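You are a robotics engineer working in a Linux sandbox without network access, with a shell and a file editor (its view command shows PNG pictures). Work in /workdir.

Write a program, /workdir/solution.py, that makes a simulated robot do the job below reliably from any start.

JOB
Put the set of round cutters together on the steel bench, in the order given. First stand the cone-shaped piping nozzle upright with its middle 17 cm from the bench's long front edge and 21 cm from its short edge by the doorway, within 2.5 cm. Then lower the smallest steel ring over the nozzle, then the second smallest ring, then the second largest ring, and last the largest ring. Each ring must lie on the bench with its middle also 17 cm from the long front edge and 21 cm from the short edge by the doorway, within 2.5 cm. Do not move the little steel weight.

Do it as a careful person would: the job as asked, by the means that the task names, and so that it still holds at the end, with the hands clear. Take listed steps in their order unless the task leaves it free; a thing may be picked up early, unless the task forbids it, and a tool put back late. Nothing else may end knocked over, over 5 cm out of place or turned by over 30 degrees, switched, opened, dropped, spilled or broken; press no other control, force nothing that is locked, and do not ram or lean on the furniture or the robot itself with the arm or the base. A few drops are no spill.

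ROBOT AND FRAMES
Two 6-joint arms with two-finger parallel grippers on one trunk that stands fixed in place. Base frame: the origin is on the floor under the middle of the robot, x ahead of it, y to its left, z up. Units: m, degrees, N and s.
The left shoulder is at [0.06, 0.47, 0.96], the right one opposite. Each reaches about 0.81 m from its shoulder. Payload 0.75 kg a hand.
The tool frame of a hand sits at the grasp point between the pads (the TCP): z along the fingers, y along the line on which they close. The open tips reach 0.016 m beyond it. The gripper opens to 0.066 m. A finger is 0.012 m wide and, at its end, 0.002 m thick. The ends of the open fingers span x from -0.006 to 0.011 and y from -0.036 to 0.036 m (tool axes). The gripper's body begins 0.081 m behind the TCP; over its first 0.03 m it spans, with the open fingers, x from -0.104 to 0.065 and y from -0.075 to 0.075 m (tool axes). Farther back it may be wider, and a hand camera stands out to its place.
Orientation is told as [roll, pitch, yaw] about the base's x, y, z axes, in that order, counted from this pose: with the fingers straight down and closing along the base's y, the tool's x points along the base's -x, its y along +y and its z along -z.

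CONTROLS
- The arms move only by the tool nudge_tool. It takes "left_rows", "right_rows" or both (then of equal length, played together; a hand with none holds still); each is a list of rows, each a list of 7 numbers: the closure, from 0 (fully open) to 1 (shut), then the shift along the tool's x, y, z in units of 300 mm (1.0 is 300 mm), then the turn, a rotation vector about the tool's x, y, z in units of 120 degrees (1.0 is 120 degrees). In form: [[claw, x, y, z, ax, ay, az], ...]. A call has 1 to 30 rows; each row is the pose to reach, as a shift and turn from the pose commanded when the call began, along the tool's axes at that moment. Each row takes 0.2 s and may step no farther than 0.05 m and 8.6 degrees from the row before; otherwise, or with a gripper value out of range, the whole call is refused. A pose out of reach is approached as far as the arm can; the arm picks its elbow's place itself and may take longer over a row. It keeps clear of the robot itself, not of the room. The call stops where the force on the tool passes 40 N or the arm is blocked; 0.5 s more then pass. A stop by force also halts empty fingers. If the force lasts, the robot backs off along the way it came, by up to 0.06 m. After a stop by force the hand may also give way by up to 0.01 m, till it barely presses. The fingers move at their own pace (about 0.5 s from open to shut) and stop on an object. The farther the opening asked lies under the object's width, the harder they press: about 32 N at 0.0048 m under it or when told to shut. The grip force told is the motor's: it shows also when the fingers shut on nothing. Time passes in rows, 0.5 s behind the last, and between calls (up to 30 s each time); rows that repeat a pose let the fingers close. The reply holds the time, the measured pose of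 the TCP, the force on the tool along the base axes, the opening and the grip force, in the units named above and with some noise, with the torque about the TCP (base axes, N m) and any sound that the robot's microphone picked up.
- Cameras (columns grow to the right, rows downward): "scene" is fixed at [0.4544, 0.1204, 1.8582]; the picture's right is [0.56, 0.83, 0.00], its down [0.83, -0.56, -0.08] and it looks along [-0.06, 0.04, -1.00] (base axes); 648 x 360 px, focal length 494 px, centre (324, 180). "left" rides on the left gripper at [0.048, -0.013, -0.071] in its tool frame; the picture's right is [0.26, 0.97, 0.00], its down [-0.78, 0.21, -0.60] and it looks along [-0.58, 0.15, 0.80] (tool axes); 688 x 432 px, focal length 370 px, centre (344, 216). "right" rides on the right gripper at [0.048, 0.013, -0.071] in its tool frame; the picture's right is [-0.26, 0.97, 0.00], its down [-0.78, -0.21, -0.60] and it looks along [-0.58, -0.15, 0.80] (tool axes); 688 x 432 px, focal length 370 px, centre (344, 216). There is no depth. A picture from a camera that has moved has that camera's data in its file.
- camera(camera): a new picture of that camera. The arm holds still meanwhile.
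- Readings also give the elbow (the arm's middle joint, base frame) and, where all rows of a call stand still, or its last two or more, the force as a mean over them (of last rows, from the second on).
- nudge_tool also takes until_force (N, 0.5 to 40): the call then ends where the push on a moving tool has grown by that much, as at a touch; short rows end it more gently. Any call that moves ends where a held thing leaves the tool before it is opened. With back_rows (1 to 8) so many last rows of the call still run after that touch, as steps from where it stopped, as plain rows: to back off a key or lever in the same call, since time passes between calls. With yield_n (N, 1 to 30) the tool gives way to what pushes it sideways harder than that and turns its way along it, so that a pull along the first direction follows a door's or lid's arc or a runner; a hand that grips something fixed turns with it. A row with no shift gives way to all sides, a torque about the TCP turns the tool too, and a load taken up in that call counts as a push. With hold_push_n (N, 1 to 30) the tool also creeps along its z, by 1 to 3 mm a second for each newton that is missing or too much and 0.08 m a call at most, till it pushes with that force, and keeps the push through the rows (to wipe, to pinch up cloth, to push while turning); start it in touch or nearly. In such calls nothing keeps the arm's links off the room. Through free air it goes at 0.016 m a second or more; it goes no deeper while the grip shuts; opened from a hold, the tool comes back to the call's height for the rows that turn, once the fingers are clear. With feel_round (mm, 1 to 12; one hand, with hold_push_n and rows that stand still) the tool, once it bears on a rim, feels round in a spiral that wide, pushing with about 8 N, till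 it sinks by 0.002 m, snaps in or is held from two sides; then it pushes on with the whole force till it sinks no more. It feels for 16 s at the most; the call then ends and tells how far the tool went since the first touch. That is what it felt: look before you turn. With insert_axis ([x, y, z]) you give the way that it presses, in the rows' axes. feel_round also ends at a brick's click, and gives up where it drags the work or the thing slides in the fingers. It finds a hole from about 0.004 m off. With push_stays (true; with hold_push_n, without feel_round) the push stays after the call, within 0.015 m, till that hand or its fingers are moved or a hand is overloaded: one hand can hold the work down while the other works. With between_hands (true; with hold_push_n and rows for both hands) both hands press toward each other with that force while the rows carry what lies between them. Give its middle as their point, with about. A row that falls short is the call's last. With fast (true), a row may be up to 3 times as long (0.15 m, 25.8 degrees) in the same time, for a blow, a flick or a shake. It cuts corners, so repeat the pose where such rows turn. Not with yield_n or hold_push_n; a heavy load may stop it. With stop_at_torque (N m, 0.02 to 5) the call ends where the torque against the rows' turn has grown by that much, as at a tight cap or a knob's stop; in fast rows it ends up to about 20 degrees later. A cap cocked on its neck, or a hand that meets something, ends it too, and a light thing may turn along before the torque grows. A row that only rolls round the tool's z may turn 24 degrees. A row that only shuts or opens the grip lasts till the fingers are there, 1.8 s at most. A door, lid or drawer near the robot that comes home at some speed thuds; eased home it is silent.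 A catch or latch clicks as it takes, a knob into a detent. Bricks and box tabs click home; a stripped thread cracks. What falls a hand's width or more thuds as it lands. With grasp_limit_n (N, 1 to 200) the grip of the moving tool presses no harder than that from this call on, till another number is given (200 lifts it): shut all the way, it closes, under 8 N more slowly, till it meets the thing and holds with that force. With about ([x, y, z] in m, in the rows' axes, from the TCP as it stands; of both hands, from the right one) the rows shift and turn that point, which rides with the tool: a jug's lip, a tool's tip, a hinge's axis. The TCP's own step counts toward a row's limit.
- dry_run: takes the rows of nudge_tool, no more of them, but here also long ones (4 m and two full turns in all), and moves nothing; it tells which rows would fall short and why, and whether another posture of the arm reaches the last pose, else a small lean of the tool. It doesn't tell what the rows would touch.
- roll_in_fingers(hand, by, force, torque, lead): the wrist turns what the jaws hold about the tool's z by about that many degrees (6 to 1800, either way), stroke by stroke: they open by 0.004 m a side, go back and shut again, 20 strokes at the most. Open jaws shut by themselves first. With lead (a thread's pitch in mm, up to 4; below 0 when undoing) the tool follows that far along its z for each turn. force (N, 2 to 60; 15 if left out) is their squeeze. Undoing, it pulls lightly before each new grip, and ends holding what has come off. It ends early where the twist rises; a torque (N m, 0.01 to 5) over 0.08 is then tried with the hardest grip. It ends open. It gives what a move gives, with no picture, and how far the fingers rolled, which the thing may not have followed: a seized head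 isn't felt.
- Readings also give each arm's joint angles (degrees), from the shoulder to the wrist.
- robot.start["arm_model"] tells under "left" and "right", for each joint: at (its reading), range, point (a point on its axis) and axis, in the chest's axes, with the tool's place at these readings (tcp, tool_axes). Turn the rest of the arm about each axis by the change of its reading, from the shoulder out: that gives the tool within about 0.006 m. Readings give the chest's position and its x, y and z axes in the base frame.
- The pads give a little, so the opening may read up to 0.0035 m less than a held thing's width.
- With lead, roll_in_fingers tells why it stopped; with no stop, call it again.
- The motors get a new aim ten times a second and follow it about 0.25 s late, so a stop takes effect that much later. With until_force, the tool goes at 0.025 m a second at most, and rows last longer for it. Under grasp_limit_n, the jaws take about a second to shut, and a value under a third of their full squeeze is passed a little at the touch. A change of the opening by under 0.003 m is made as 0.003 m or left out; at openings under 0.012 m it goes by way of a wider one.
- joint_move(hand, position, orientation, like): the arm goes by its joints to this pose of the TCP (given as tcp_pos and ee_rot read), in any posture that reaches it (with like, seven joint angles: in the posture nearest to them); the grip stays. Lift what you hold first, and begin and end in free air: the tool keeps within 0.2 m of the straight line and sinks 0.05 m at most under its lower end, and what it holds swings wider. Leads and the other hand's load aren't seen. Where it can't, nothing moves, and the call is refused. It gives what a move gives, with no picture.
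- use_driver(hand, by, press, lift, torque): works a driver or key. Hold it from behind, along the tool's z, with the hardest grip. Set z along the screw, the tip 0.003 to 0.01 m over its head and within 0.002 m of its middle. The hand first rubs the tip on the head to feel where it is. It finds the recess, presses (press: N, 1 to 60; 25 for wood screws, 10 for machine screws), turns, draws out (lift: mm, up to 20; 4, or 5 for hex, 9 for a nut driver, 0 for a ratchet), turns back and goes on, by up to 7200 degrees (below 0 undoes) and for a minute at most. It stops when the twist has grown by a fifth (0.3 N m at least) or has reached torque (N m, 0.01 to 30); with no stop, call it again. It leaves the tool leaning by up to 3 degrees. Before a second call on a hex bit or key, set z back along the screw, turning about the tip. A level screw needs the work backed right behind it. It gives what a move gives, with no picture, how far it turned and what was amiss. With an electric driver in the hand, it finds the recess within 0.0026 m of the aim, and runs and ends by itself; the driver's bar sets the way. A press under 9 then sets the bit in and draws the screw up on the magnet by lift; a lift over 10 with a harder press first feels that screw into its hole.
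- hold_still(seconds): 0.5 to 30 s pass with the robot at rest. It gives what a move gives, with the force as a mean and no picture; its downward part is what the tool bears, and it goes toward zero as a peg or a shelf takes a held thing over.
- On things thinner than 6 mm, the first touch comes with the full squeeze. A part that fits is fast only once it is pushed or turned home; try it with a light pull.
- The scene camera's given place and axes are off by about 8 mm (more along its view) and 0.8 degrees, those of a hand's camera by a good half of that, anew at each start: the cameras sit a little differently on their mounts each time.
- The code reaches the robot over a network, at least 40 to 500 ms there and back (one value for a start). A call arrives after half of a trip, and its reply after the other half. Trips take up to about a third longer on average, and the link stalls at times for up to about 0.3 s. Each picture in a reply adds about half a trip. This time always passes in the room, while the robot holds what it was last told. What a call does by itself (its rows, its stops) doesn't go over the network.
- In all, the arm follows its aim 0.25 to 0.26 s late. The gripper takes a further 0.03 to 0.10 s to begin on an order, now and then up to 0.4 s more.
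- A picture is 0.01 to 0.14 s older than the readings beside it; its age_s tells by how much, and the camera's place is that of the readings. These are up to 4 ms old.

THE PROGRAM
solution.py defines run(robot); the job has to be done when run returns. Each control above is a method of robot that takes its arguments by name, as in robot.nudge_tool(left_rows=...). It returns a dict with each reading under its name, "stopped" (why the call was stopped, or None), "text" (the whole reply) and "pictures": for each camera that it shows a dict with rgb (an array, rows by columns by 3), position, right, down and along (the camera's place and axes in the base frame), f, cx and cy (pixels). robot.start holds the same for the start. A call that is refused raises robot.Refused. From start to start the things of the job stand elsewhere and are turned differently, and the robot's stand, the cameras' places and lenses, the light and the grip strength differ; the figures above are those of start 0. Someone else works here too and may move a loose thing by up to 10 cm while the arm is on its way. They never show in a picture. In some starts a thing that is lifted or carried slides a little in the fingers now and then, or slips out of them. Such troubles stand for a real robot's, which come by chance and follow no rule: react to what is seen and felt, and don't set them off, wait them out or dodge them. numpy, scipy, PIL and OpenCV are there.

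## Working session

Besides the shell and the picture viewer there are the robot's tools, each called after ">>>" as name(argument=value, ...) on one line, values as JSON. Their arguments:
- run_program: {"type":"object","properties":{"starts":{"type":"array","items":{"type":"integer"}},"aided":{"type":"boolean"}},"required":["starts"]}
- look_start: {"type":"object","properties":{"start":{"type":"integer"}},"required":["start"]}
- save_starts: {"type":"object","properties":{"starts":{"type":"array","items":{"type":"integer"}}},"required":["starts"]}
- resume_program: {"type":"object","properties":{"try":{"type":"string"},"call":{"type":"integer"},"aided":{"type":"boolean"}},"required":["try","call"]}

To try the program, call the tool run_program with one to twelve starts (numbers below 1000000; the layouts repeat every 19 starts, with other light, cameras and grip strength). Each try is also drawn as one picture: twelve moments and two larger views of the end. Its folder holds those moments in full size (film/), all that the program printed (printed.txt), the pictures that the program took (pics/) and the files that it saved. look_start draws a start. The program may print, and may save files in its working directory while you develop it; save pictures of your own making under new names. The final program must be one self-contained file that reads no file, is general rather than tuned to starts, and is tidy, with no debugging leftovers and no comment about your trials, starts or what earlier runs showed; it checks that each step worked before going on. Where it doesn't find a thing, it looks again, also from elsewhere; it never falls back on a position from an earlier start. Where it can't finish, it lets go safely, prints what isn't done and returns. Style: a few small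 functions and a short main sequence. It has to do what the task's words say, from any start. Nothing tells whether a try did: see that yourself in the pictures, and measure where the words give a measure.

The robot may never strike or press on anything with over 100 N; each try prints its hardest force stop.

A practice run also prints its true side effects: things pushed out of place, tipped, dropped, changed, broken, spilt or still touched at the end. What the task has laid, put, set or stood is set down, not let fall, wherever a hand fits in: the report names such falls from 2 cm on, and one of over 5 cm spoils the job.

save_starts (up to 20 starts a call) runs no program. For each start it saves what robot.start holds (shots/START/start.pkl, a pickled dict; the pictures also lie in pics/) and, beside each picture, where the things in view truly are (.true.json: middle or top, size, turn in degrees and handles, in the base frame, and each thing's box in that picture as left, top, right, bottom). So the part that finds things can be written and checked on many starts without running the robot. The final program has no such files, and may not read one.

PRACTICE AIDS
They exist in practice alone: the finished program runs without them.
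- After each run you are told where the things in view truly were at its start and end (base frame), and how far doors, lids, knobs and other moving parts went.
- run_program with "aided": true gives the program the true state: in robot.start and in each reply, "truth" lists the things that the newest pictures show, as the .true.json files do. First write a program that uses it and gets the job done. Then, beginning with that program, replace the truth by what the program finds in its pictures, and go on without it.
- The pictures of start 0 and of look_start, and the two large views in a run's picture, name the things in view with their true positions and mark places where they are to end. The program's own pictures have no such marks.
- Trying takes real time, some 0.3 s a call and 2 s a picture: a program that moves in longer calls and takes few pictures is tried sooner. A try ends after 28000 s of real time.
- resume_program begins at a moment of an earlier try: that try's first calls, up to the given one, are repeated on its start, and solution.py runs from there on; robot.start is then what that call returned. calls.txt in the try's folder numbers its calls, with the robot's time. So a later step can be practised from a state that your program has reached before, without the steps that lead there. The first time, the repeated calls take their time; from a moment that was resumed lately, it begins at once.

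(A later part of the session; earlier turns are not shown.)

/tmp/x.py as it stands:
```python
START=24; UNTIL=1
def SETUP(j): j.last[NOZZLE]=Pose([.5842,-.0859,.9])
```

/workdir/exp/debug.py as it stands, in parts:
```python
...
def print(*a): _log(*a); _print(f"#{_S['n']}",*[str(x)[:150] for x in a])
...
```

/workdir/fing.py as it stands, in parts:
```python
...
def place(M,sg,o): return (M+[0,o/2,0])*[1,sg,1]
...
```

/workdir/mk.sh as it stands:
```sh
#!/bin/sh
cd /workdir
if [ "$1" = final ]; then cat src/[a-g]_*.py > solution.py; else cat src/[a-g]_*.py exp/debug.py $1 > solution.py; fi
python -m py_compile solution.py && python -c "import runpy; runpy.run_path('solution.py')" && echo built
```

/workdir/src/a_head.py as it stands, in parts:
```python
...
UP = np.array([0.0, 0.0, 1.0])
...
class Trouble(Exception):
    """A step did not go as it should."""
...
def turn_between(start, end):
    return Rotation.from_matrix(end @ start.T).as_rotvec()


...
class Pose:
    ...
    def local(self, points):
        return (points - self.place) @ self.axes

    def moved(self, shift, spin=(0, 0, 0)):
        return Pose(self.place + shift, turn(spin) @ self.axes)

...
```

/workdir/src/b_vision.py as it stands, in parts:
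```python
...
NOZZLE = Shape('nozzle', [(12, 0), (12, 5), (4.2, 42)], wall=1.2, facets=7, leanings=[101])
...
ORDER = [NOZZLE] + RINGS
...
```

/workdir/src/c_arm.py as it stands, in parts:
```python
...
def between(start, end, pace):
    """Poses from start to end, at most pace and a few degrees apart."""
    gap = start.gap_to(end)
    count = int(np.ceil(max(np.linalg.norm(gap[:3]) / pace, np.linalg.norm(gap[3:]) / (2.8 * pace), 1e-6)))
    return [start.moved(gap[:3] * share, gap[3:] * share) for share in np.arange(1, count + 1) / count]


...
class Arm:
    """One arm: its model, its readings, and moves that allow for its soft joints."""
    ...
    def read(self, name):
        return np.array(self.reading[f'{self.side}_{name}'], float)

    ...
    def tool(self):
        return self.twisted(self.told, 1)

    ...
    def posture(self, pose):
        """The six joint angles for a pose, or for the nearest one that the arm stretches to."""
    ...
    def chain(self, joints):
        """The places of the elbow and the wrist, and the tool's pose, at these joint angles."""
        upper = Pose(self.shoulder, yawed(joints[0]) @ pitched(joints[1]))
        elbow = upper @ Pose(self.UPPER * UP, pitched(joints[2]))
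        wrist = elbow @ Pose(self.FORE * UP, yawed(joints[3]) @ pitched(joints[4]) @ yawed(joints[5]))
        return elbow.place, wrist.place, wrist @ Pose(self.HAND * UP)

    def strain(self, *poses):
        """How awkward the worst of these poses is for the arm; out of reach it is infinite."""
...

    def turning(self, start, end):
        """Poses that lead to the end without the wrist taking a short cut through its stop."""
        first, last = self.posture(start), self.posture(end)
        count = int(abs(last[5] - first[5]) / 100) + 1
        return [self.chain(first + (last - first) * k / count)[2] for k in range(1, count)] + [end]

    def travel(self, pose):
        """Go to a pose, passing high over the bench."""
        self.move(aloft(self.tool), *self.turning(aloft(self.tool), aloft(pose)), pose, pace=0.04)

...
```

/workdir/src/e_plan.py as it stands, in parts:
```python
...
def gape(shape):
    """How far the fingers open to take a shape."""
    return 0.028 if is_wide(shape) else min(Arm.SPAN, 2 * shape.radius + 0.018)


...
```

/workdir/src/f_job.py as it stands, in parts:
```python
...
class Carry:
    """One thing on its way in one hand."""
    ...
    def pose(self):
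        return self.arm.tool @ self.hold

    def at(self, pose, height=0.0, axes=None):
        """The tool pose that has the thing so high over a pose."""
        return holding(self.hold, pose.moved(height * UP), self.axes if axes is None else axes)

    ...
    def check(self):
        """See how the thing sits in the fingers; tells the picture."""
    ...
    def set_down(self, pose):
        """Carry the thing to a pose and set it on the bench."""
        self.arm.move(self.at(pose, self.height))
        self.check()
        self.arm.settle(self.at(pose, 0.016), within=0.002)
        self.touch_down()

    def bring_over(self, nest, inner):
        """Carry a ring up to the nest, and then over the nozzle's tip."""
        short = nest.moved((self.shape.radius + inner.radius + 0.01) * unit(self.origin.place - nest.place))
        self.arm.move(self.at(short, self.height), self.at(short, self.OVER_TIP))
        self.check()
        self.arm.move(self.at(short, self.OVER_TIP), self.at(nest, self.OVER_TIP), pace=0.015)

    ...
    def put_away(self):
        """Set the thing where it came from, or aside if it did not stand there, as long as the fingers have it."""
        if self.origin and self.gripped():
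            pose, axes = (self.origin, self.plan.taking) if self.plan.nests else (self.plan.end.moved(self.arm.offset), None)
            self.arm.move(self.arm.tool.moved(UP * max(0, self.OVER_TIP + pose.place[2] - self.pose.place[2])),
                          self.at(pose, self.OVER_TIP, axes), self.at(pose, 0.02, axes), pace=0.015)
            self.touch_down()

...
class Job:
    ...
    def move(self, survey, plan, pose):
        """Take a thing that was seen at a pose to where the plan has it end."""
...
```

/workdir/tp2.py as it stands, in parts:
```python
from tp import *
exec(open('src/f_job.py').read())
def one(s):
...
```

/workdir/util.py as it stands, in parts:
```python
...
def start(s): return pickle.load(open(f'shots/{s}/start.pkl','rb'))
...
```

```bash
cd /workdir && python - <<'E'
def sub(f,a,b):
    s=open(f).read(); assert s.count(a)==1,(f,a,s.count(a)); open(f,'w').write(s.replace(a,b))
f='src/c_arm.py'
s=open(f).read()
i=s.index('    def turning'); j=s.index('    def travel')
s=s[:i]+'''    def way(self, start, end):
        """Poses that lead to the end: straight if the arm can follow, else as its joints would go, but no lower."""
        if self.strain(*between(start, end, 0.03)) < np.inf:
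            return [end]
        first, last = self.posture(start), self.posture(end)
        count, least = int(np.abs(last - first).max() / 30) + 1, min(start.place[2], end.place[2])
        poses = [self.chain(first + (last - first) * k / count)[2] for k in range(1, count)]
        return [pose.moved(UP * max(0, least - pose.place[2])) for pose in poses] + [end]

'''+s[j:]
open(f,'w').write(s)
sub(f,'*self.turning(','*self.way(')
f='src/f_job.py'
sub(f,'''        self.arm.move(self.at(pose, self.height))
        self.check()''','''        self.arm.move(*self.arm.way(self.arm.tool, self.at(pose, self.height)))
        self.check()''')
sub(f,'''        self.arm.move(self.at(short, self.height), self.at(short, self.OVER_TIP))''','''        self.arm.move(*self.arm.way(self.arm.tool, self.at(short, self.height)), self.at(short, self.OVER_TIP))''')
sub(f,'''            self.arm.move(self.arm.tool.moved(UP * max(0, self.OVER_TIP + pose.place[2] - self.pose.place[2])),
                          self.at(pose, self.OVER_TIP, axes), self.at(pose, 0.02, axes), pace=0.015)
''','''            raised = self.arm.tool.moved(UP * max(0, self.OVER_TIP + pose.place[2] - self.pose.place[2]))
            self.arm.move(raised, *self.arm.way(raised, self.at(pose, self.OVER_TIP, axes)), self.at(pose, 0.02, axes), pace=0.015)
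''')
E
cat > exp/drop.py <<'E'

# practice only: let go of a carried thing at a random moment
_D=dict(left=None,rng=None,todo=None,rows=None)
_take,_letgo,_send2=Carry.take,Carry.let_go,Arm.send
def take(self,pose):
    if _D['rng'] is None:
        _D['rng']=g=np.random.default_rng(int(abs(self.arm.robot.start['left_tcp_pos'][0])*1e4)+SEED)
        _D['todo']=[ORDER[k] for k in g.choice(5,size=DROPS,replace=False,p=ODDS)]; print('WILL DROP',[s.name for s in _D['todo']])
    _D['carry']=self
    if self.shape in _D['todo'] and self.plan.nests: _D['todo'].remove(self.shape); _D['rows']=int(_D['rng'].integers(3,13 if self.shape is NOZZLE else 24))
    _take(self,pose)
def let_go(self): _D['rows']=None; _letgo(self)
def send(self,aims,**k):
    c=_D.get('carry')
    if _D['rows'] is None or not c.origin: return _send2(self,aims,**k)
    if _D['rows']>=len(aims): _D['rows']-=len(aims); return _send2(self,aims,**k)
    n,_D['rows']=_D['rows'],None; aims=aims[:n+3]
    rows=[[self.claw if i<n else 1-min(gape(c.shape),0.066)/0.066,*(self.aim.local(a.place)/0.3).tolist(),*(np.degrees(turn_between(self.aim.axes,a.axes)@self.aim.axes)/120).tolist()] for i,a in enumerate(aims)]
    self.reading=self.robot.nudge_tool(**{f'{self.side}_rows':rows}); self.aim=self.told if self.reading['stopped'] else aims[-1]
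    _send2(self,[self.aim]*4)
    print('DROPPED',c.shape.name,(c.pose.place-c.plan.end.place)*1000); raise Trouble('practice drop')
Carry.take,Carry.let_go,Arm.send=take,let_go,send
E
echo "SEED=0; DROPS=2; ODDS=[.25,.3,.15,.15,.15]" > /tmp/x.py; ./mk.sh "exp/drop.py /tmp/x.py"
```

```text
built
```

>>> run_program(starts=[22,26,27,29,31,32], aided=true)

```text
start 22: the program ran to its end; ended at 487 s after 231 calls; force stops 0; side effects: none; picture: runs/034_start22/film.png
truly, at the start (base frame, m): star piping nozzle middle [0.513, 0.388, 0.921], turned 108.0 degrees; main bench top [1.004, 0.438, 0.9], turned -45.0 degrees; pastry ring middle [0.491, 0.152, 0.915], turned -164.0 degrees; pastry ring middle [0.379, 0.154, 0.915], turned 38.0 degrees; pastry ring middle [0.448, 0.076, 0.915], turned -45.0 degrees; pastry ring middle [0.349, 0.046, 0.915], turned 46.0 degrees
truly, at the end (base frame, m): star piping nozzle middle [0.439, 0.202, 0.921], turned 103.0 degrees; main bench top [1.004, 0.438, 0.9], turned -45.0 degrees; pastry ring middle [0.439, 0.197, 0.915], turned 166.0 degrees; pastry ring middle [0.44, 0.196, 0.915], turned 29.0 degrees; pastry ring middle [0.44, 0.195, 0.915], turned -44.0 degrees; pastry ring middle [0.441, 0.194, 0.915], turned 99.0 degrees; test weight middle [0.631, 0.359, 0.913], turned -45.0 degrees
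#3 PLAN nozzle l +0/0 s0.0
#5 WILL DROP ['nozzle', '74 mm ring']
#12 Trouble: the nozzle is no longer where it was
#14 PLAN nozzle l +10/0 s0.4
#35 PLAN 44 mm  l -15/0 s0.6
#59 THREAD 44 True [  0.5   0.2 -21.4]
#71 PLAN 54 mm  l -10/0 s0.2
#98 THREAD 54 True [  0.2   0.4 -19. ]
#108 PLAN 64 mm  l -20/1 s0.7
#136 THREAD 64 True [ -1.2  -0.3 -18.3]
#144 PLAN 74 mm  l -10/1 s0.5
#159 DROPPED 74 mm ring [-8.6 10.  52.9]
#164 Trouble: practice drop
#166 PLAN 74 mm  l +15/-1 s0.8 ASIDE lean 32>0
#187 PLAN 74 mm  l -10/1 s1.0
#209 THREAD 74 False [-0.7  0.  -0.8]
#221 THREAD 74 True [ -0.5   0.  -20.5]
#231 Done.
#231 real 1576 pics 48

start 26: the program ran to its end; ended at 500 s after 240 calls; force stops 0; side effects: none; picture: runs/034_start26/film.png
truly, at the start (base frame, m): star piping nozzle middle [0.586, 0.319, 0.921], turned 99.0 degrees; pastry ring middle [0.513, 0.107, 0.915], turned 97.0 degrees; pastry ring middle [0.354, 0.099, 0.915], turned -45.0 degrees; pastry ring middle [0.438, 0.014, 0.915], turned -45.0 degrees; pastry ring middle [0.35, 0.011, 0.915], turned -45.0 degrees; bench scraper middle [0.556, -0.018, 0.911], turned -55.0 degrees; test weight middle [0.622, 0.297, 0.913], turned -45.0 degrees
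truly, at the end (base frame, m): star piping nozzle middle [0.451, 0.137, 0.921], turned 57.0 degrees; pastry ring middle [0.454, 0.138, 0.915], turned 94.0 degrees; pastry ring middle [0.454, 0.138, 0.915], turned -21.0 degrees; pastry ring middle [0.454, 0.139, 0.915], turned -60.0 degrees; pastry ring middle [0.453, 0.138, 0.915], turned -33.0 degrees
#3 PLAN nozzle l +10/0 s0.2
#5 WILL DROP ['64 mm ring', 'nozzle']
#15 DROPPED nozzle [58.7 89.7 39.3]
#18 Trouble: practice drop
#20 PLAN nozzle l +20/0 s0.7
#32 Trouble: the fingers did not get the nozzle
#34 PLAN nozzle l -10/0 s1.0
#56 PLAN 44 mm  l -20/0 s0.9
#81 THREAD 44 True [  2.    1.4 -20.3]
#94 PLAN 54 mm  l -10/0 s0.4
#117 THREAD 54 False [ 0.1 -2.2  1.2]
#129 THREAD 54 True [ -0.8   1.  -20.9]
#139 PLAN 64 mm  l -25/1 s2.0
#158 DROPPED 64 mm ring [  4.1 -12.3  60.3]
#165 Trouble: practice drop
#168 PLAN 64 mm  l -15/1 s1.1
#195 THREAD 64 True [  0.5   0.3 -19. ]
#202 PLAN 74 mm  l -20/1 s0.7
#230 THREAD 74 True [  0.1   0.1 -19.1]
#240 Done.
#240 real 1599 pics 48

start 27: the program ran to its end; ended at 758 s after 336 calls; force stops 0; side effects: none; picture: runs/034_start27/film.png
truly, at the start (base frame, m): star piping nozzle middle [0.459, 0.291, 0.921], turned 55.0 degrees; main bench top [1.039, 0.403, 0.9], turned -45.0 degrees; pastry ring middle [0.582, 0.24, 0.915], turned -3.0 degrees; pastry ring middle [0.344, 0.18, 0.915], turned -45.0 degrees; pastry ring middle [0.429, 0.095, 0.915], turned -45.0 degrees; pastry ring middle [0.34, 0.091, 0.915], turned -45.0 degrees; test weight middle [0.612, 0.378, 0.913], turned -45.0 degrees; bench scraper middle [0.546, 0.063, 0.911], turned -55.0 degrees; mixing bowl middle [0.733, 0.173, 0.938], turned -135.0 degrees
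truly, at the end (base frame, m): star piping nozzle middle [0.485, 0.174, 0.921], turned 34.0 degrees; main bench top [1.039, 0.403, 0.9], turned -45.0 degrees; pastry ring middle [0.488, 0.175, 0.915], turned -30.0 degrees; pastry ring middle [0.488, 0.176, 0.915], turned 1.0 degrees; pastry ring middle [0.489, 0.177, 0.915], turned -36.0 degrees; pastry ring middle [0.489, 0.177, 0.915], turned 12.0 degrees; test weight middle [0.612, 0.378, 0.913], turned -45.0 degrees
#3 PLAN nozzle l +5/0 s0.0
#5 WILL DROP ['nozzle', '74 mm ring']
#14 DROPPED nozzle [ 0.  29.2 40. ]
#17 Trouble: practice drop
#19 PLAN nozzle l +15/0 s0.5
#41 PLAN 44 mm  l -20/0 s0.9
#66 THREAD 44 True [  0.8  -0.2 -18.4]
#78 PLAN 54 mm  l -15/0 s0.6
#95 Trouble: the left arm stopped in row 9 (left hand): the held thing left the tool; the commanded pose is now the measured one
#98 PLAN 54 mm  l +15/0 s5.2 ASIDE
#120 PLAN 54 mm  l -25/0 s1.4
#144 THREAD 54 False [ 1.4 -0.3 -6.5]
#153 THREAD 54 False [ 1.5 -0.3 -4.2]
#162 THREAD 54 False [ 1.2 -0.6 -1.9]
#178 Trouble: the 54 mm ring has turned in the fingers
#180 PLAN 54 mm  l -15/0 s1.7
#205 THREAD 54 True [ -0.7  -0.9 -19.7]
#216 PLAN 64 mm  l -15/1 s0.5
#243 THREAD 64 True [  0.9  -0.6 -18. ]
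#251 PLAN 74 mm  l -15/1 s0.5
#267 DROPPED 74 mm ring [-5.6 -3.  56. ]
#272 Trouble: practice drop
#275 PLAN 74 mm  l +15/-1 s0.8 ASIDE lean 30>0
#296 PLAN 74 mm  l -25/1 s1.3
#323 THREAD 74 True [  1.    0.9 -17.5]
#336 Done.
#336 real 2467 pics 65

start 29: the program ran to its end; ended at 587 s after 292 calls; force stops 0; side effects: none; picture: runs/034_start29/film.png
truly, at the start (base frame, m): star piping nozzle middle [0.588, 0.328, 0.921], turned -178.0 degrees; pastry ring middle [0.61, 0.091, 0.915], turned 56.0 degrees; pastry ring middle [0.482, 0.077, 0.915], turned 51.0 degrees; pastry ring middle [0.53, -0.007, 0.915], turned -45.0 degrees; pastry ring middle [0.442, -0.011, 0.915], turned -45.0 degrees; bench scraper middle [0.648, -0.039, 0.911], turned -55.0 degrees
truly, at the end (base frame, m): star piping nozzle middle [0.519, 0.13, 0.921], turned 148.0 degrees; pastry ring middle [0.517, 0.125, 0.915], turned -9.0 degrees; pastry ring middle [0.518, 0.124, 0.915], turned 136.0 degrees; pastry ring middle [0.52, 0.124, 0.915], turned -45.0 degrees; pastry ring middle [0.52, 0.123, 0.915], turned -9.0 degrees
#3 PLAN nozzle l +20/0 s0.8
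#5 WILL DROP ['44 mm ring', '54 mm ring']
#24 PLAN 44 mm  l -40/0 s3.2
#37 DROPPED 44 mm ring [ 55.8 -14.9  67.1]
#42 Trouble: practice drop
#44 PLAN 44 mm  l +30/0 s1.4 ASIDE
#66 PLAN 44 mm  l -25/0 s1.6
#89 THREAD 44 True [ -0.7   0.2 -17.9]
#100 PLAN 54 mm  l -20/0 s5.4
#116 DROPPED 54 mm ring [-18.7 -53.   68. ]
#123 Trouble: practice drop
#125 PLAN 54 mm  l -30/0 s2.7
#151 THREAD 54 True [ -0.8   0.3 -19.7]
#161 PLAN 64 mm  l -35/-1 s4.5
#185 THREAD 64 False [ 0.7  0.3 -1.1]
#195 THREAD 64 False [ 2.1  0.4 -3.5]
#207 THREAD 64 True [  0.   -0.4 -17.9]
#215 PLAN 74 mm  l -30/1 s1.4
#238 THREAD 74 False [ 2.2 -2.6  2.8]
#249 THREAD 74 False [ -0.1   0.4 -15.9]
#261 THREAD 74 False [  1.2  -1.8 -12. ]
#269 THREAD 74 False [ 2.2 -3.   0.5]
#279 THREAD 74 True [ -0.1  -0.2 -15.8]
#292 Done.
#292 real 1908 pics 62

start 31: the program ran to its end; ended at 568 s after 218 calls; force stops 0; side effects: none; picture: runs/034_start31/film.png
truly, at the start (base frame, m): star piping nozzle middle [0.525, 0.229, 0.921], turned -152.0 degrees; pastry ring middle [0.607, 0.177, 0.915], turned -43.0 degrees; pastry ring middle [0.409, 0.146, 0.915], turned 66.0 degrees; pastry ring middle [0.489, 0.035, 0.915], turned -45.0 degrees; pastry ring middle [0.4, 0.031, 0.915], turned -45.0 degrees; bench scraper middle [0.607, 0.003, 0.911], turned -55.0 degrees; test weight middle [0.672, 0.318, 0.913], turned -45.0 degrees
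truly, at the end (base frame, m): star piping nozzle middle [0.488, 0.164, 0.921], turned -151.0 degrees; pastry ring middle [0.601, 0.18, 0.915], turned -41.0 degrees; pastry ring middle [0.409, 0.146, 0.915], turned 66.0 degrees; pastry ring middle [0.489, 0.035, 0.915], turned -45.0 degrees; pastry ring middle [0.4, 0.031, 0.915], turned -45.0 degrees
#3 PLAN nozzle l +10/0 s0.1
#5 WILL DROP ['44 mm ring', '64 mm ring']
#24 PLAN 44 mm  l -30/0 s1.4
#38 DROPPED 44 mm ring [47.7 11.4 42.2]
#43 Trouble: practice drop
#46 PLAN 44 mm  l -15/0 s0.8 lean 6>0
#60 Trouble: the fingers did not get the 44 mm ring
#63 PLAN 44 mm  l -15/0 s2.2
#77 Trouble: the fingers did not get the 44 mm ring
#80 PLAN 44 mm  l -5/0 s4.9
#82 PLAN 44 mm  l -15/0 s2.8
#100 Trouble: the fingers did not get the 44 mm ring
#103 PLAN 44 mm  l -25/0 s4.9
#118 Trouble: the fingers did not get the 44 mm ring
#121 PLAN 44 mm  l -15/0 s4.5
#135 Trouble: the fingers did not get the 44 mm ring
#138 PLAN 44 mm  l -15/0 s6.2
#151 Trouble: the fingers did not get the 44 mm ring
#153 PLAN 44 mm  l -25/0 s7.2
#166 Trouble: the fingers did not get the 44 mm ring
#168 PLAN 44 mm  l +5/0 s6.1
#170 PLAN 44 mm  l -5/0 s4.5
#172 PLAN 44 mm  l +5/0 s5.3
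#174 Trouble: the 44 mm ring is not where it seemed to be
#176 PLAN 44 mm  l -5/0 s4.3
#178 PLAN 44 mm  l +5/0 s5.1
#180 PLAN 44 mm  l -5/0 s4.3
#193 Trouble: the fingers did not get the 44 mm ring
#195 PLAN 44 mm  l -5/0 s3.7
#197 PLAN 44 mm  l -5/0 s5.9
#200 PLAN 44 mm  l +5/0 s5.2
#202 Trouble: the 44 mm ring is not where it seemed to be
#204 PLAN 44 mm  l -5/0 s5.4
#217 Trouble: the fingers did not get the 44 mm ring
#218 Not done. Not seen in place: 44 mm ring, 54 mm ring, 64 mm ring, 74 mm ring.
#218 real 1637 pics 43

start 32: the program ran to its end; ended at 984 s after 395 calls; force stops 0; side effects: ring tipped; picture: runs/034_start32/film.png
truly, at the start (base frame, m): star piping nozzle middle [0.468, -0.152, 0.921], turned -109.0 degrees; pastry ring middle [0.483, -0.268, 0.915], turned -27.0 degrees; pastry ring middle [0.338, -0.189, 0.915], turned -106.0 degrees; pastry ring middle [0.32, -0.291, 0.915], turned -90.0 degrees; pastry ring middle [0.255, -0.231, 0.915], turned -90.0 degrees; bench scraper middle [0.381, -0.397, 0.911], turned -100.0 degrees; dome bonbon mould middle [0.39, -0.601, 0.912], turned 180.0 degrees; mixing bowl middle [0.59, -0.451, 0.938], turned 180.0 degrees; test weight middle [0.65, -0.221, 0.913], turned -90.0 degrees
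truly, at the end (base frame, m): star piping nozzle middle [0.408, -0.269, 0.921], turned 130.0 degrees; pastry ring middle [0.407, -0.262, 0.915], turned -83.0 degrees; pastry ring middle [0.407, -0.261, 0.915], turned -109.0 degrees; pastry ring middle [0.407, -0.261, 0.915], turned -76.0 degrees; pastry ring middle [0.409, -0.262, 0.915], turned -75.0 degrees; bench scraper middle [0.381, -0.398, 0.911], turned -100.0 degrees; dome bonbon mould middle [0.39, -0.601, 0.912], turned 180.0 degrees; mixing bowl middle [0.59, -0.451, 0.938], turned 180.0 degrees; rubber spatula middle [0.457, -0.75, 0.906], turned -176.0 degrees
#3 PLAN nozzle r +10/0 s0.1
#5 WILL DROP ['nozzle', '44 mm ring']
#14 DROPPED nozzle [-5.8  5.1 41.9]
#17 Trouble: practice drop
#19 PLAN nozzle r +0/0 s0.3
#23 PLAN nozzle r +100/0 s2.3 ASIDE lean 100>100
#45 PLAN nozzle r +0/0 s0.3
#47 PLAN nozzle r -50/0 s5.5 lean 98>0
#70 PLAN nozzle r +0/0 s0.3
#92 PLAN 44 mm  r -5/0 s0.4
#107 DROPPED 44 mm ring [-6.7  0.8 55.4]
#114 Trouble: practice drop
#117 PLAN nozzle r +0/0 s0.3
#119 PLAN nozzle r -55/0 s19.7 lean 100>0
#137 Trouble: the nozzle is not seen in the hand
#139 PLAN 64 mm  r +0/-1 s0.1 ASIDE
#161 PLAN nozzle r -5/0 s0.7
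#163 PLAN nozzle r -120/0 s5.8 ASIDE lean 104>104
#184 PLAN nozzle r -5/0 s0.7
#186 PLAN nozzle r -95/0 s2.4 ASIDE lean 101>101
#208 PLAN nozzle r -10/0 s1.1
#210 PLAN nozzle r -55/0 s8.0 lean 101>0
#232 PLAN 44 mm  r -15/0 s0.6
#256 THREAD 44 True [ -0.    0.7 -19.5]
#268 PLAN 54 mm  r -10/0 s0.1
#282 Trouble: the right arm stopped in row 5 (right hand): the held thing left the tool; the commanded pose is now the measured one
#285 PLAN 54 mm  r -10/0 s0.9
#310 THREAD 54 True [  0.9   0.1 -18.9]
#320 PLAN 64 mm  r -10/-1 s0.1
#345 THREAD 64 True [ -0.1  -0.3 -22.3]
#352 PLAN 74 mm  r -10/-1 s0.1
#374 THREAD 74 False [ 1.6 -0.4  0.3]
#385 THREAD 74 True [  0.6   0.2 -16.8]
#395 Done.
#395 real 3505 pics 77
```

```bash
cd /workdir && export OMP_NUM_THREADS=1; cut -c1-170 runs/034_start31/log.txt | grep -v "lookalike\|park z\|joint_move" | sed -n 20,85p; python vw.py 034_start31 6 7 8 9 10 11
```

```text
 #21 l let_go z72 err [-2.4  0.  -4. ] 0.5 F [ 1  0 -9] o42.0
SURVEY goal [476.8 161.7] nest off [ 5.2 -1.7] {'54': [402, 140], '44': [598, 172], '64': [482, 30], '74': [394, 26]} [] t 187 call 24
PLAN 44 mm  l -30/0 s1.4
    [598. 172. 900.] [482. 160.] offset [10.5  3.  -1. ] twist [ 1.7 -0.5  0. ]
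 #26 l inspect z107 err [-0.7 -1.1 -4.7] 0.6 F [-20   0  -2] o66.0
   pic3 44 mm ring sup 0.80 share 1.00 d [0.1 3.2 3.9] [ 0.2 -1.3 -0. ] lean 1 inspect
 #28 l read_nest z110 err [-0.2 -1.   2.2] 0.2 F [-10   0  -1] o66.0
   pic4 nozzle sup 0.64 share 1.00 d [-3.6 -0.9 -3.8] [ 0.1  0.  16.6] lean 0 read_nest
 #31 l take z67 err [-1.4 -0.4  0.4] 0.2 F [-20   1  -2] o62.0
 #32 l take z54 err [1.  0.9 0.5] 0.1 F [-20   0  -2] o62.0
   pic5 44 mm ring sup 0.75 share 1.00 d [-0.1  0.3 -1. ] [-0.1 -0.4 -0. ] lean 0 take
 #34 l take z27 err [-0.5  0.6 -0.1] 0.5 F [-19   0   0] o62.0
 #36 l take z68 err [-0.8  0.2  0.2] 0.2 F [ 0  0 -9] o41.0
DROPPED 44 mm ring [47.7 11.4 42.2]
 #40 l let_go z112 err [ 0.1 -1.5 -0.1] 0.3 F [ 6  0 -6] o61.7
 #42 l confirm z107 err [-2.1 -2.3  1.4] 0.6 F [ 2 -1  7] o65.8
   pic6 44 mm ring sup 0.67 share 1.00 d [-69.1 -12.4   1.6] [-3.5  4.5 -0. ] lean 6 seek_at_nest
Trouble: practice drop
SURVEY goal [476.8 161.7] nest off [ 3.2 -1.7] {'54': [402, 140], '64': [482, 30], '44': [592, 176], '74': [394, 26]} [] t 353 call 46
PLAN 44 mm  l -15/0 s0.8 lean 6>0
    [412.9 147.6 931.6] [480. 160.] offset [ 4.8  5.1 -1.4] twist [1.  0.5 0. ]
 #48 l inspect z107 err [-0.  -0.9 -1.9] 0.3 F [ 3 -1  6] o65.8
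   pic7 44 mm ring sup 0.64 share 1.00 d [-0.3 -2.8 -1.2] [-0.7 -0.7  0.1] lean 6 inspect
 #50 l read_nest z108 err [ 0.1 -1.4  2.9] 0.3 F [ 3 -1  6] o65.8
   pic8 nozzle sup 0.65 share 1.00 d [9.9 6.7 3. ] [ 1.9 -2.5 15.8] lean 3 read_nest
 #53 l take z99 err [-2.  -2.   0.9] 0.5 F [ 2 -2  7] o61.7
 #54 l take z85 err [-0.4  0.1 -3.8] 0.5 F [ 1 -1  6] o61.7
   pic9 44 mm ring sup 0.54 share 1.00 d [-4.6 -1.7 -3.5] [-1.1 -1.7 -0. ] lean 2 take
 #56 l take z52 err [-1.   0.3 -0.1] 0.2 F [2 1 6] o61.7
 #59 l let_go z97 err [-1.7  0.2 -1. ] 0.4 F [  1   0 -10] o61.7
Trouble: the fingers did not get the 44 mm ring
SURVEY goal [476.8 161.7] nest off [ 3.2 -1.7] {'54': [402, 140], '64': [482, 30], '44': [592, 176], '74': [394, 26]} [] t 474 call 63
PLAN 44 mm  l -15/0 s2.2
    [417.8 150.5 929.2] [480. 160.] offset [14.7 11.8  1.7] twist [6.7 0.3 0. ]
 #65 l inspect z111 err [-0.8 -0.1 -2. ] 0.2 F [ 2 -2  7] o65.8
   pic10 44 mm ring sup 0.64 share 1.00 d [-11.9  -2.8  -4.4] [-1.4 -0.9  0. ] lean 2 inspect
 #67 l read_nest z111 err [-1.   0.2  1.3] 0.3 F [ 3 -1  6] o65.8
   pic11 nozzle sup 0.63 share 1.00 d [-2.4  2.3  1.5] [ 2.4 -1.4 18.9] lean 3 read_nest
 #70 l take z98 err [-0.2 -1.8  2.4] 0.3 F [ 2 -1  6] o61.7
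 #71 l take z83 err [-0.1  0.6  0.1] 0.1 F [ 3 -2  7] o61.7
   pic12 44 mm ring sup 0.59 share 1.00 d [-5.3 -3.6 -1.8] [-0.  -2.7 -0. ] lean 3 take
 #73 l take z52 err [ 0.1  0.1 -0.8] 0.2 F [3 1 6] o61.7
 #76 l let_go z99 err [-1.2 -0.7 -4. ] 0.4 F [ 2  1 -9] o61.7
Trouble: the fingers did not get the 44 mm ring
SURVEY goal [476.8 161.7] nest off [ 3.2 -1.7] {'44': [592, 176], '54': [402, 140], '64': [482, 30], '74': [394, 26]} [] t 587 call 80
PLAN 44 mm  l -5/0 s4.9
    [404.6 149.5 924.9] [480. 160.] offset [12.3 14.1  3.2] twist [7.2 1.8 0. ]
 #81 l inspect z111 err [-0.5  0.9 -3.2] 0.2 F [3 1 5] o65.8
   pic13 44 mm ring sup 0.69 share 1.00 d [ -2.9 -18.3   0.4] [ 8.9 -2.3  0. ] lean 9 inspect
PLAN 44 mm  l -15/0 s2.8
    [398.6 119.1 925.9] [480. 160.] offset [12.3 14.1  3.2] twist [-0.9 -2.5  0. ]
 #85 l inspect z113 err [-1.2 -0.6 -0.7] 0.2 F [-14   0  -4] o65.8
   pic14 44 mm ring sup 0.69 share 1.00 d [4.1 5.4 1.5] [-2.2  3.7 -0. ] lean 4 inspect
 #87 l read_nest z113 err [0.2 0.8 1.5] 0.4 F [ 3 -1  6] o65.8
   pic15 nozzle sup 0.63 share 1.00 d [  4.6 -10.9  -0.3] [-1.  -3.  13.5] lean 3 read_nest
 #90 l take z102 err [0.8 1.  1.9] 0.3 F [ 2 -2  7] o61.7
 #91 l take z88 err [-0.7 -0.4  1.3] 0.3 F [ 2 -1  6] o61.7
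   pic16 44 mm ring sup 0.62 share 1.00 d [-2.2  3.8 -3.4] [-0.7 -0.2  0. ] lean 1 take
 #93 l take z55 err [-1.4  0.5 -2.9] 0.4 F [ 3 -1  7] o61.7
 #94 l take z55 err [-1.4  1.2 -2.8] 0.5 F [-8  1  1] o61.7
 #95 l take z55 err [-1.3 -1.2 -1.9] 0.3 F [ 3  0 -6] o61.7
 #96 l take z55 err [ 0.3 -0.7  1. ] 0.2 F [ 1 -1 -8] o61.7
 #99 l let_go z107 err [ 0.9 -0.2 -0.9] 0.1 F [  1   1 -10] o62.0
Trouble: the fingers did not get the 44 mm ring
SURVEY goal [476.8 161.7] nest off [ 3.2 -1.7] {'54': [402, 140], '64': [482, 30], '44': [592, 176], '74': [394, 26]} [] t 755 call 103
PLAN 44 mm  l -25/0 s4.9
```

View /workdir/pics/a.png

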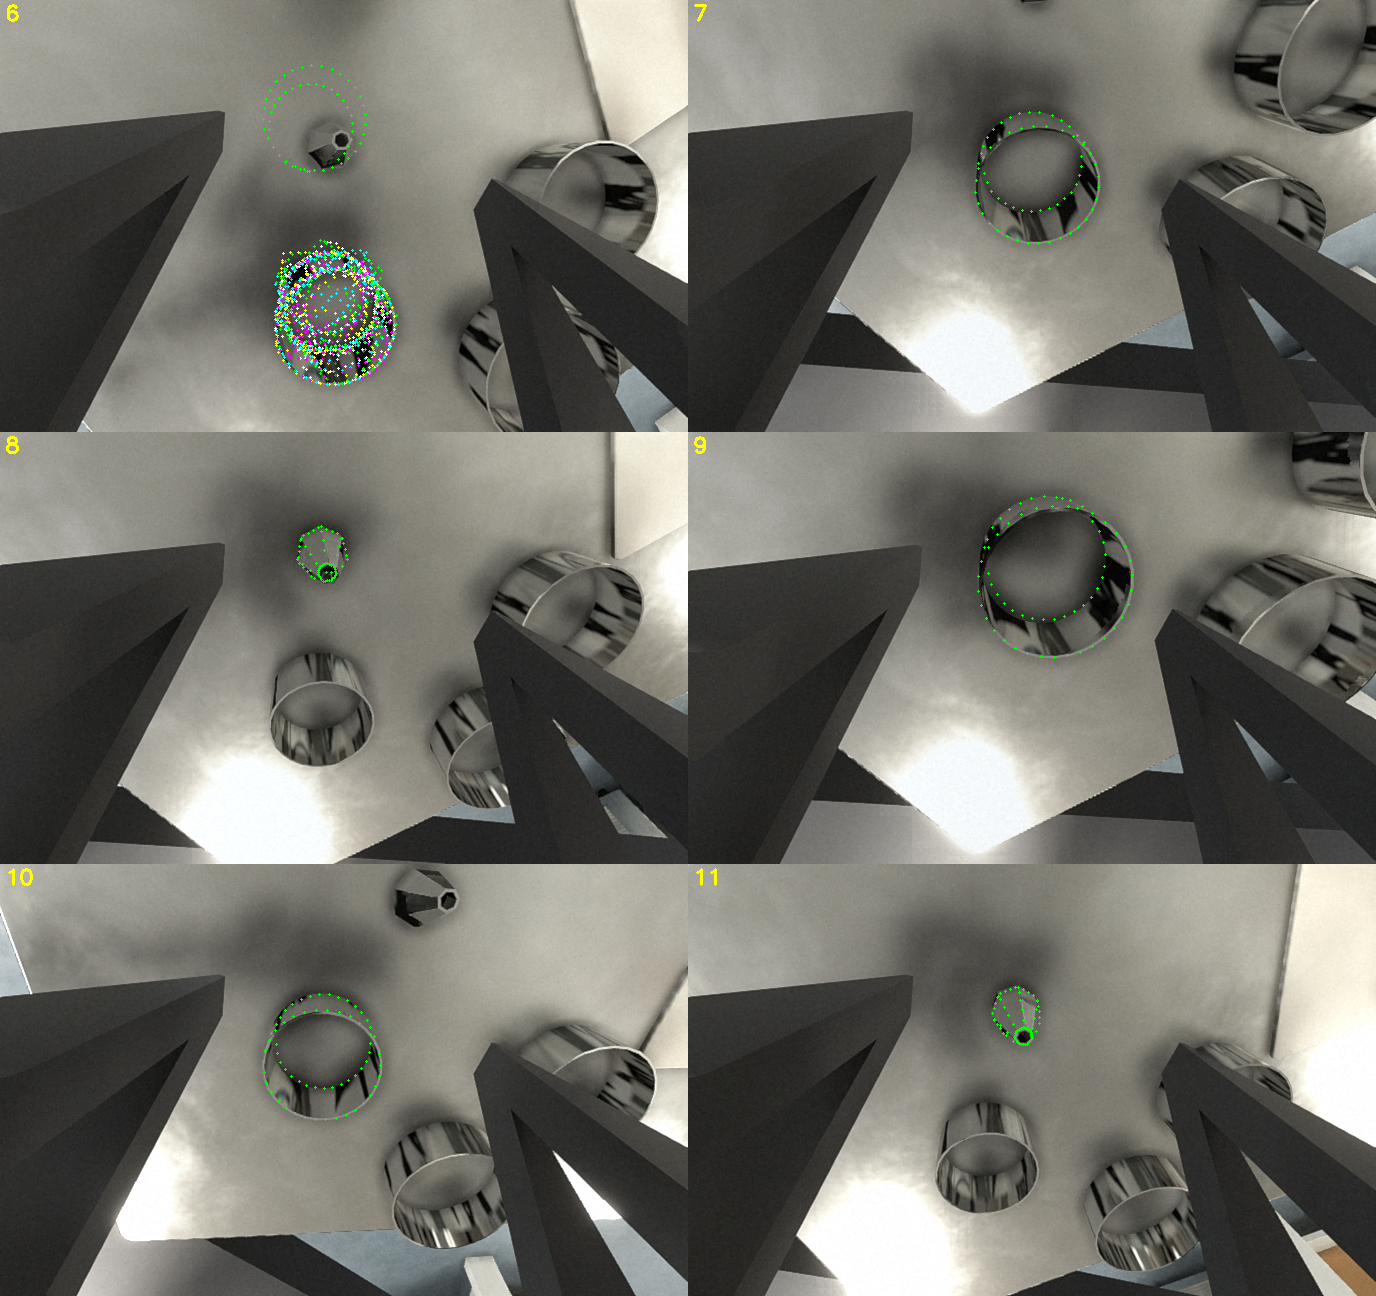

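```bash
cd /workdir; ls; wc -l src/*.py; cat mk.sh; ls runs | tail -30
```

```text
__pycache__
exp
fing.py
fing2.py
fing3.py
kin.py
lib0.py
m1.py
m2.py
mk.sh
offs.py
old
park.py
pics
runs
shots
solution.py
src
start0
tf.py
th.py
th2.py
tj.py
tk.py
tk2.py
tl.py
tn.py
tn2.py
tp.py
tp2.py
tp3.py
tprof.py
tq.py
tr.py
tr2.py
truth.txt
ts.py
ts2.out
ts2.py
tv.py
tvis.py
tw.py
ty.py
util.py
vw.py
vz.py
  103 src/a_head.py
  267 src/b_vision.py
  184 src/c_arm.py
  202 src/d_scene.py
  124 src/e_plan.py
  381 src/f_job.py
 1261 total
#!/bin/sh
cd /workdir
if [ "$1" = final ]; then cat src/[a-g]_*.py > solution.py; else cat src/[a-g]_*.py exp/debug.py $1 > solution.py; fi
python -m py_compile solution.py && python -c "import runpy; runpy.run_path('solution.py')" && echo built
021_start12
021_start13
021_start15
021_start16
021_start17
021_start18
021_start8
022_start11
023_start11
024_start11
025_start11
026_start11
026_start20
026_start21
026_start24
026_start25
026_start28
027_start11
028_start11
029_start11
030_start11
031_start11
032_start11
033_start24
034_start22
034_start26
034_start27
034_start29
034_start31
034_start32
```

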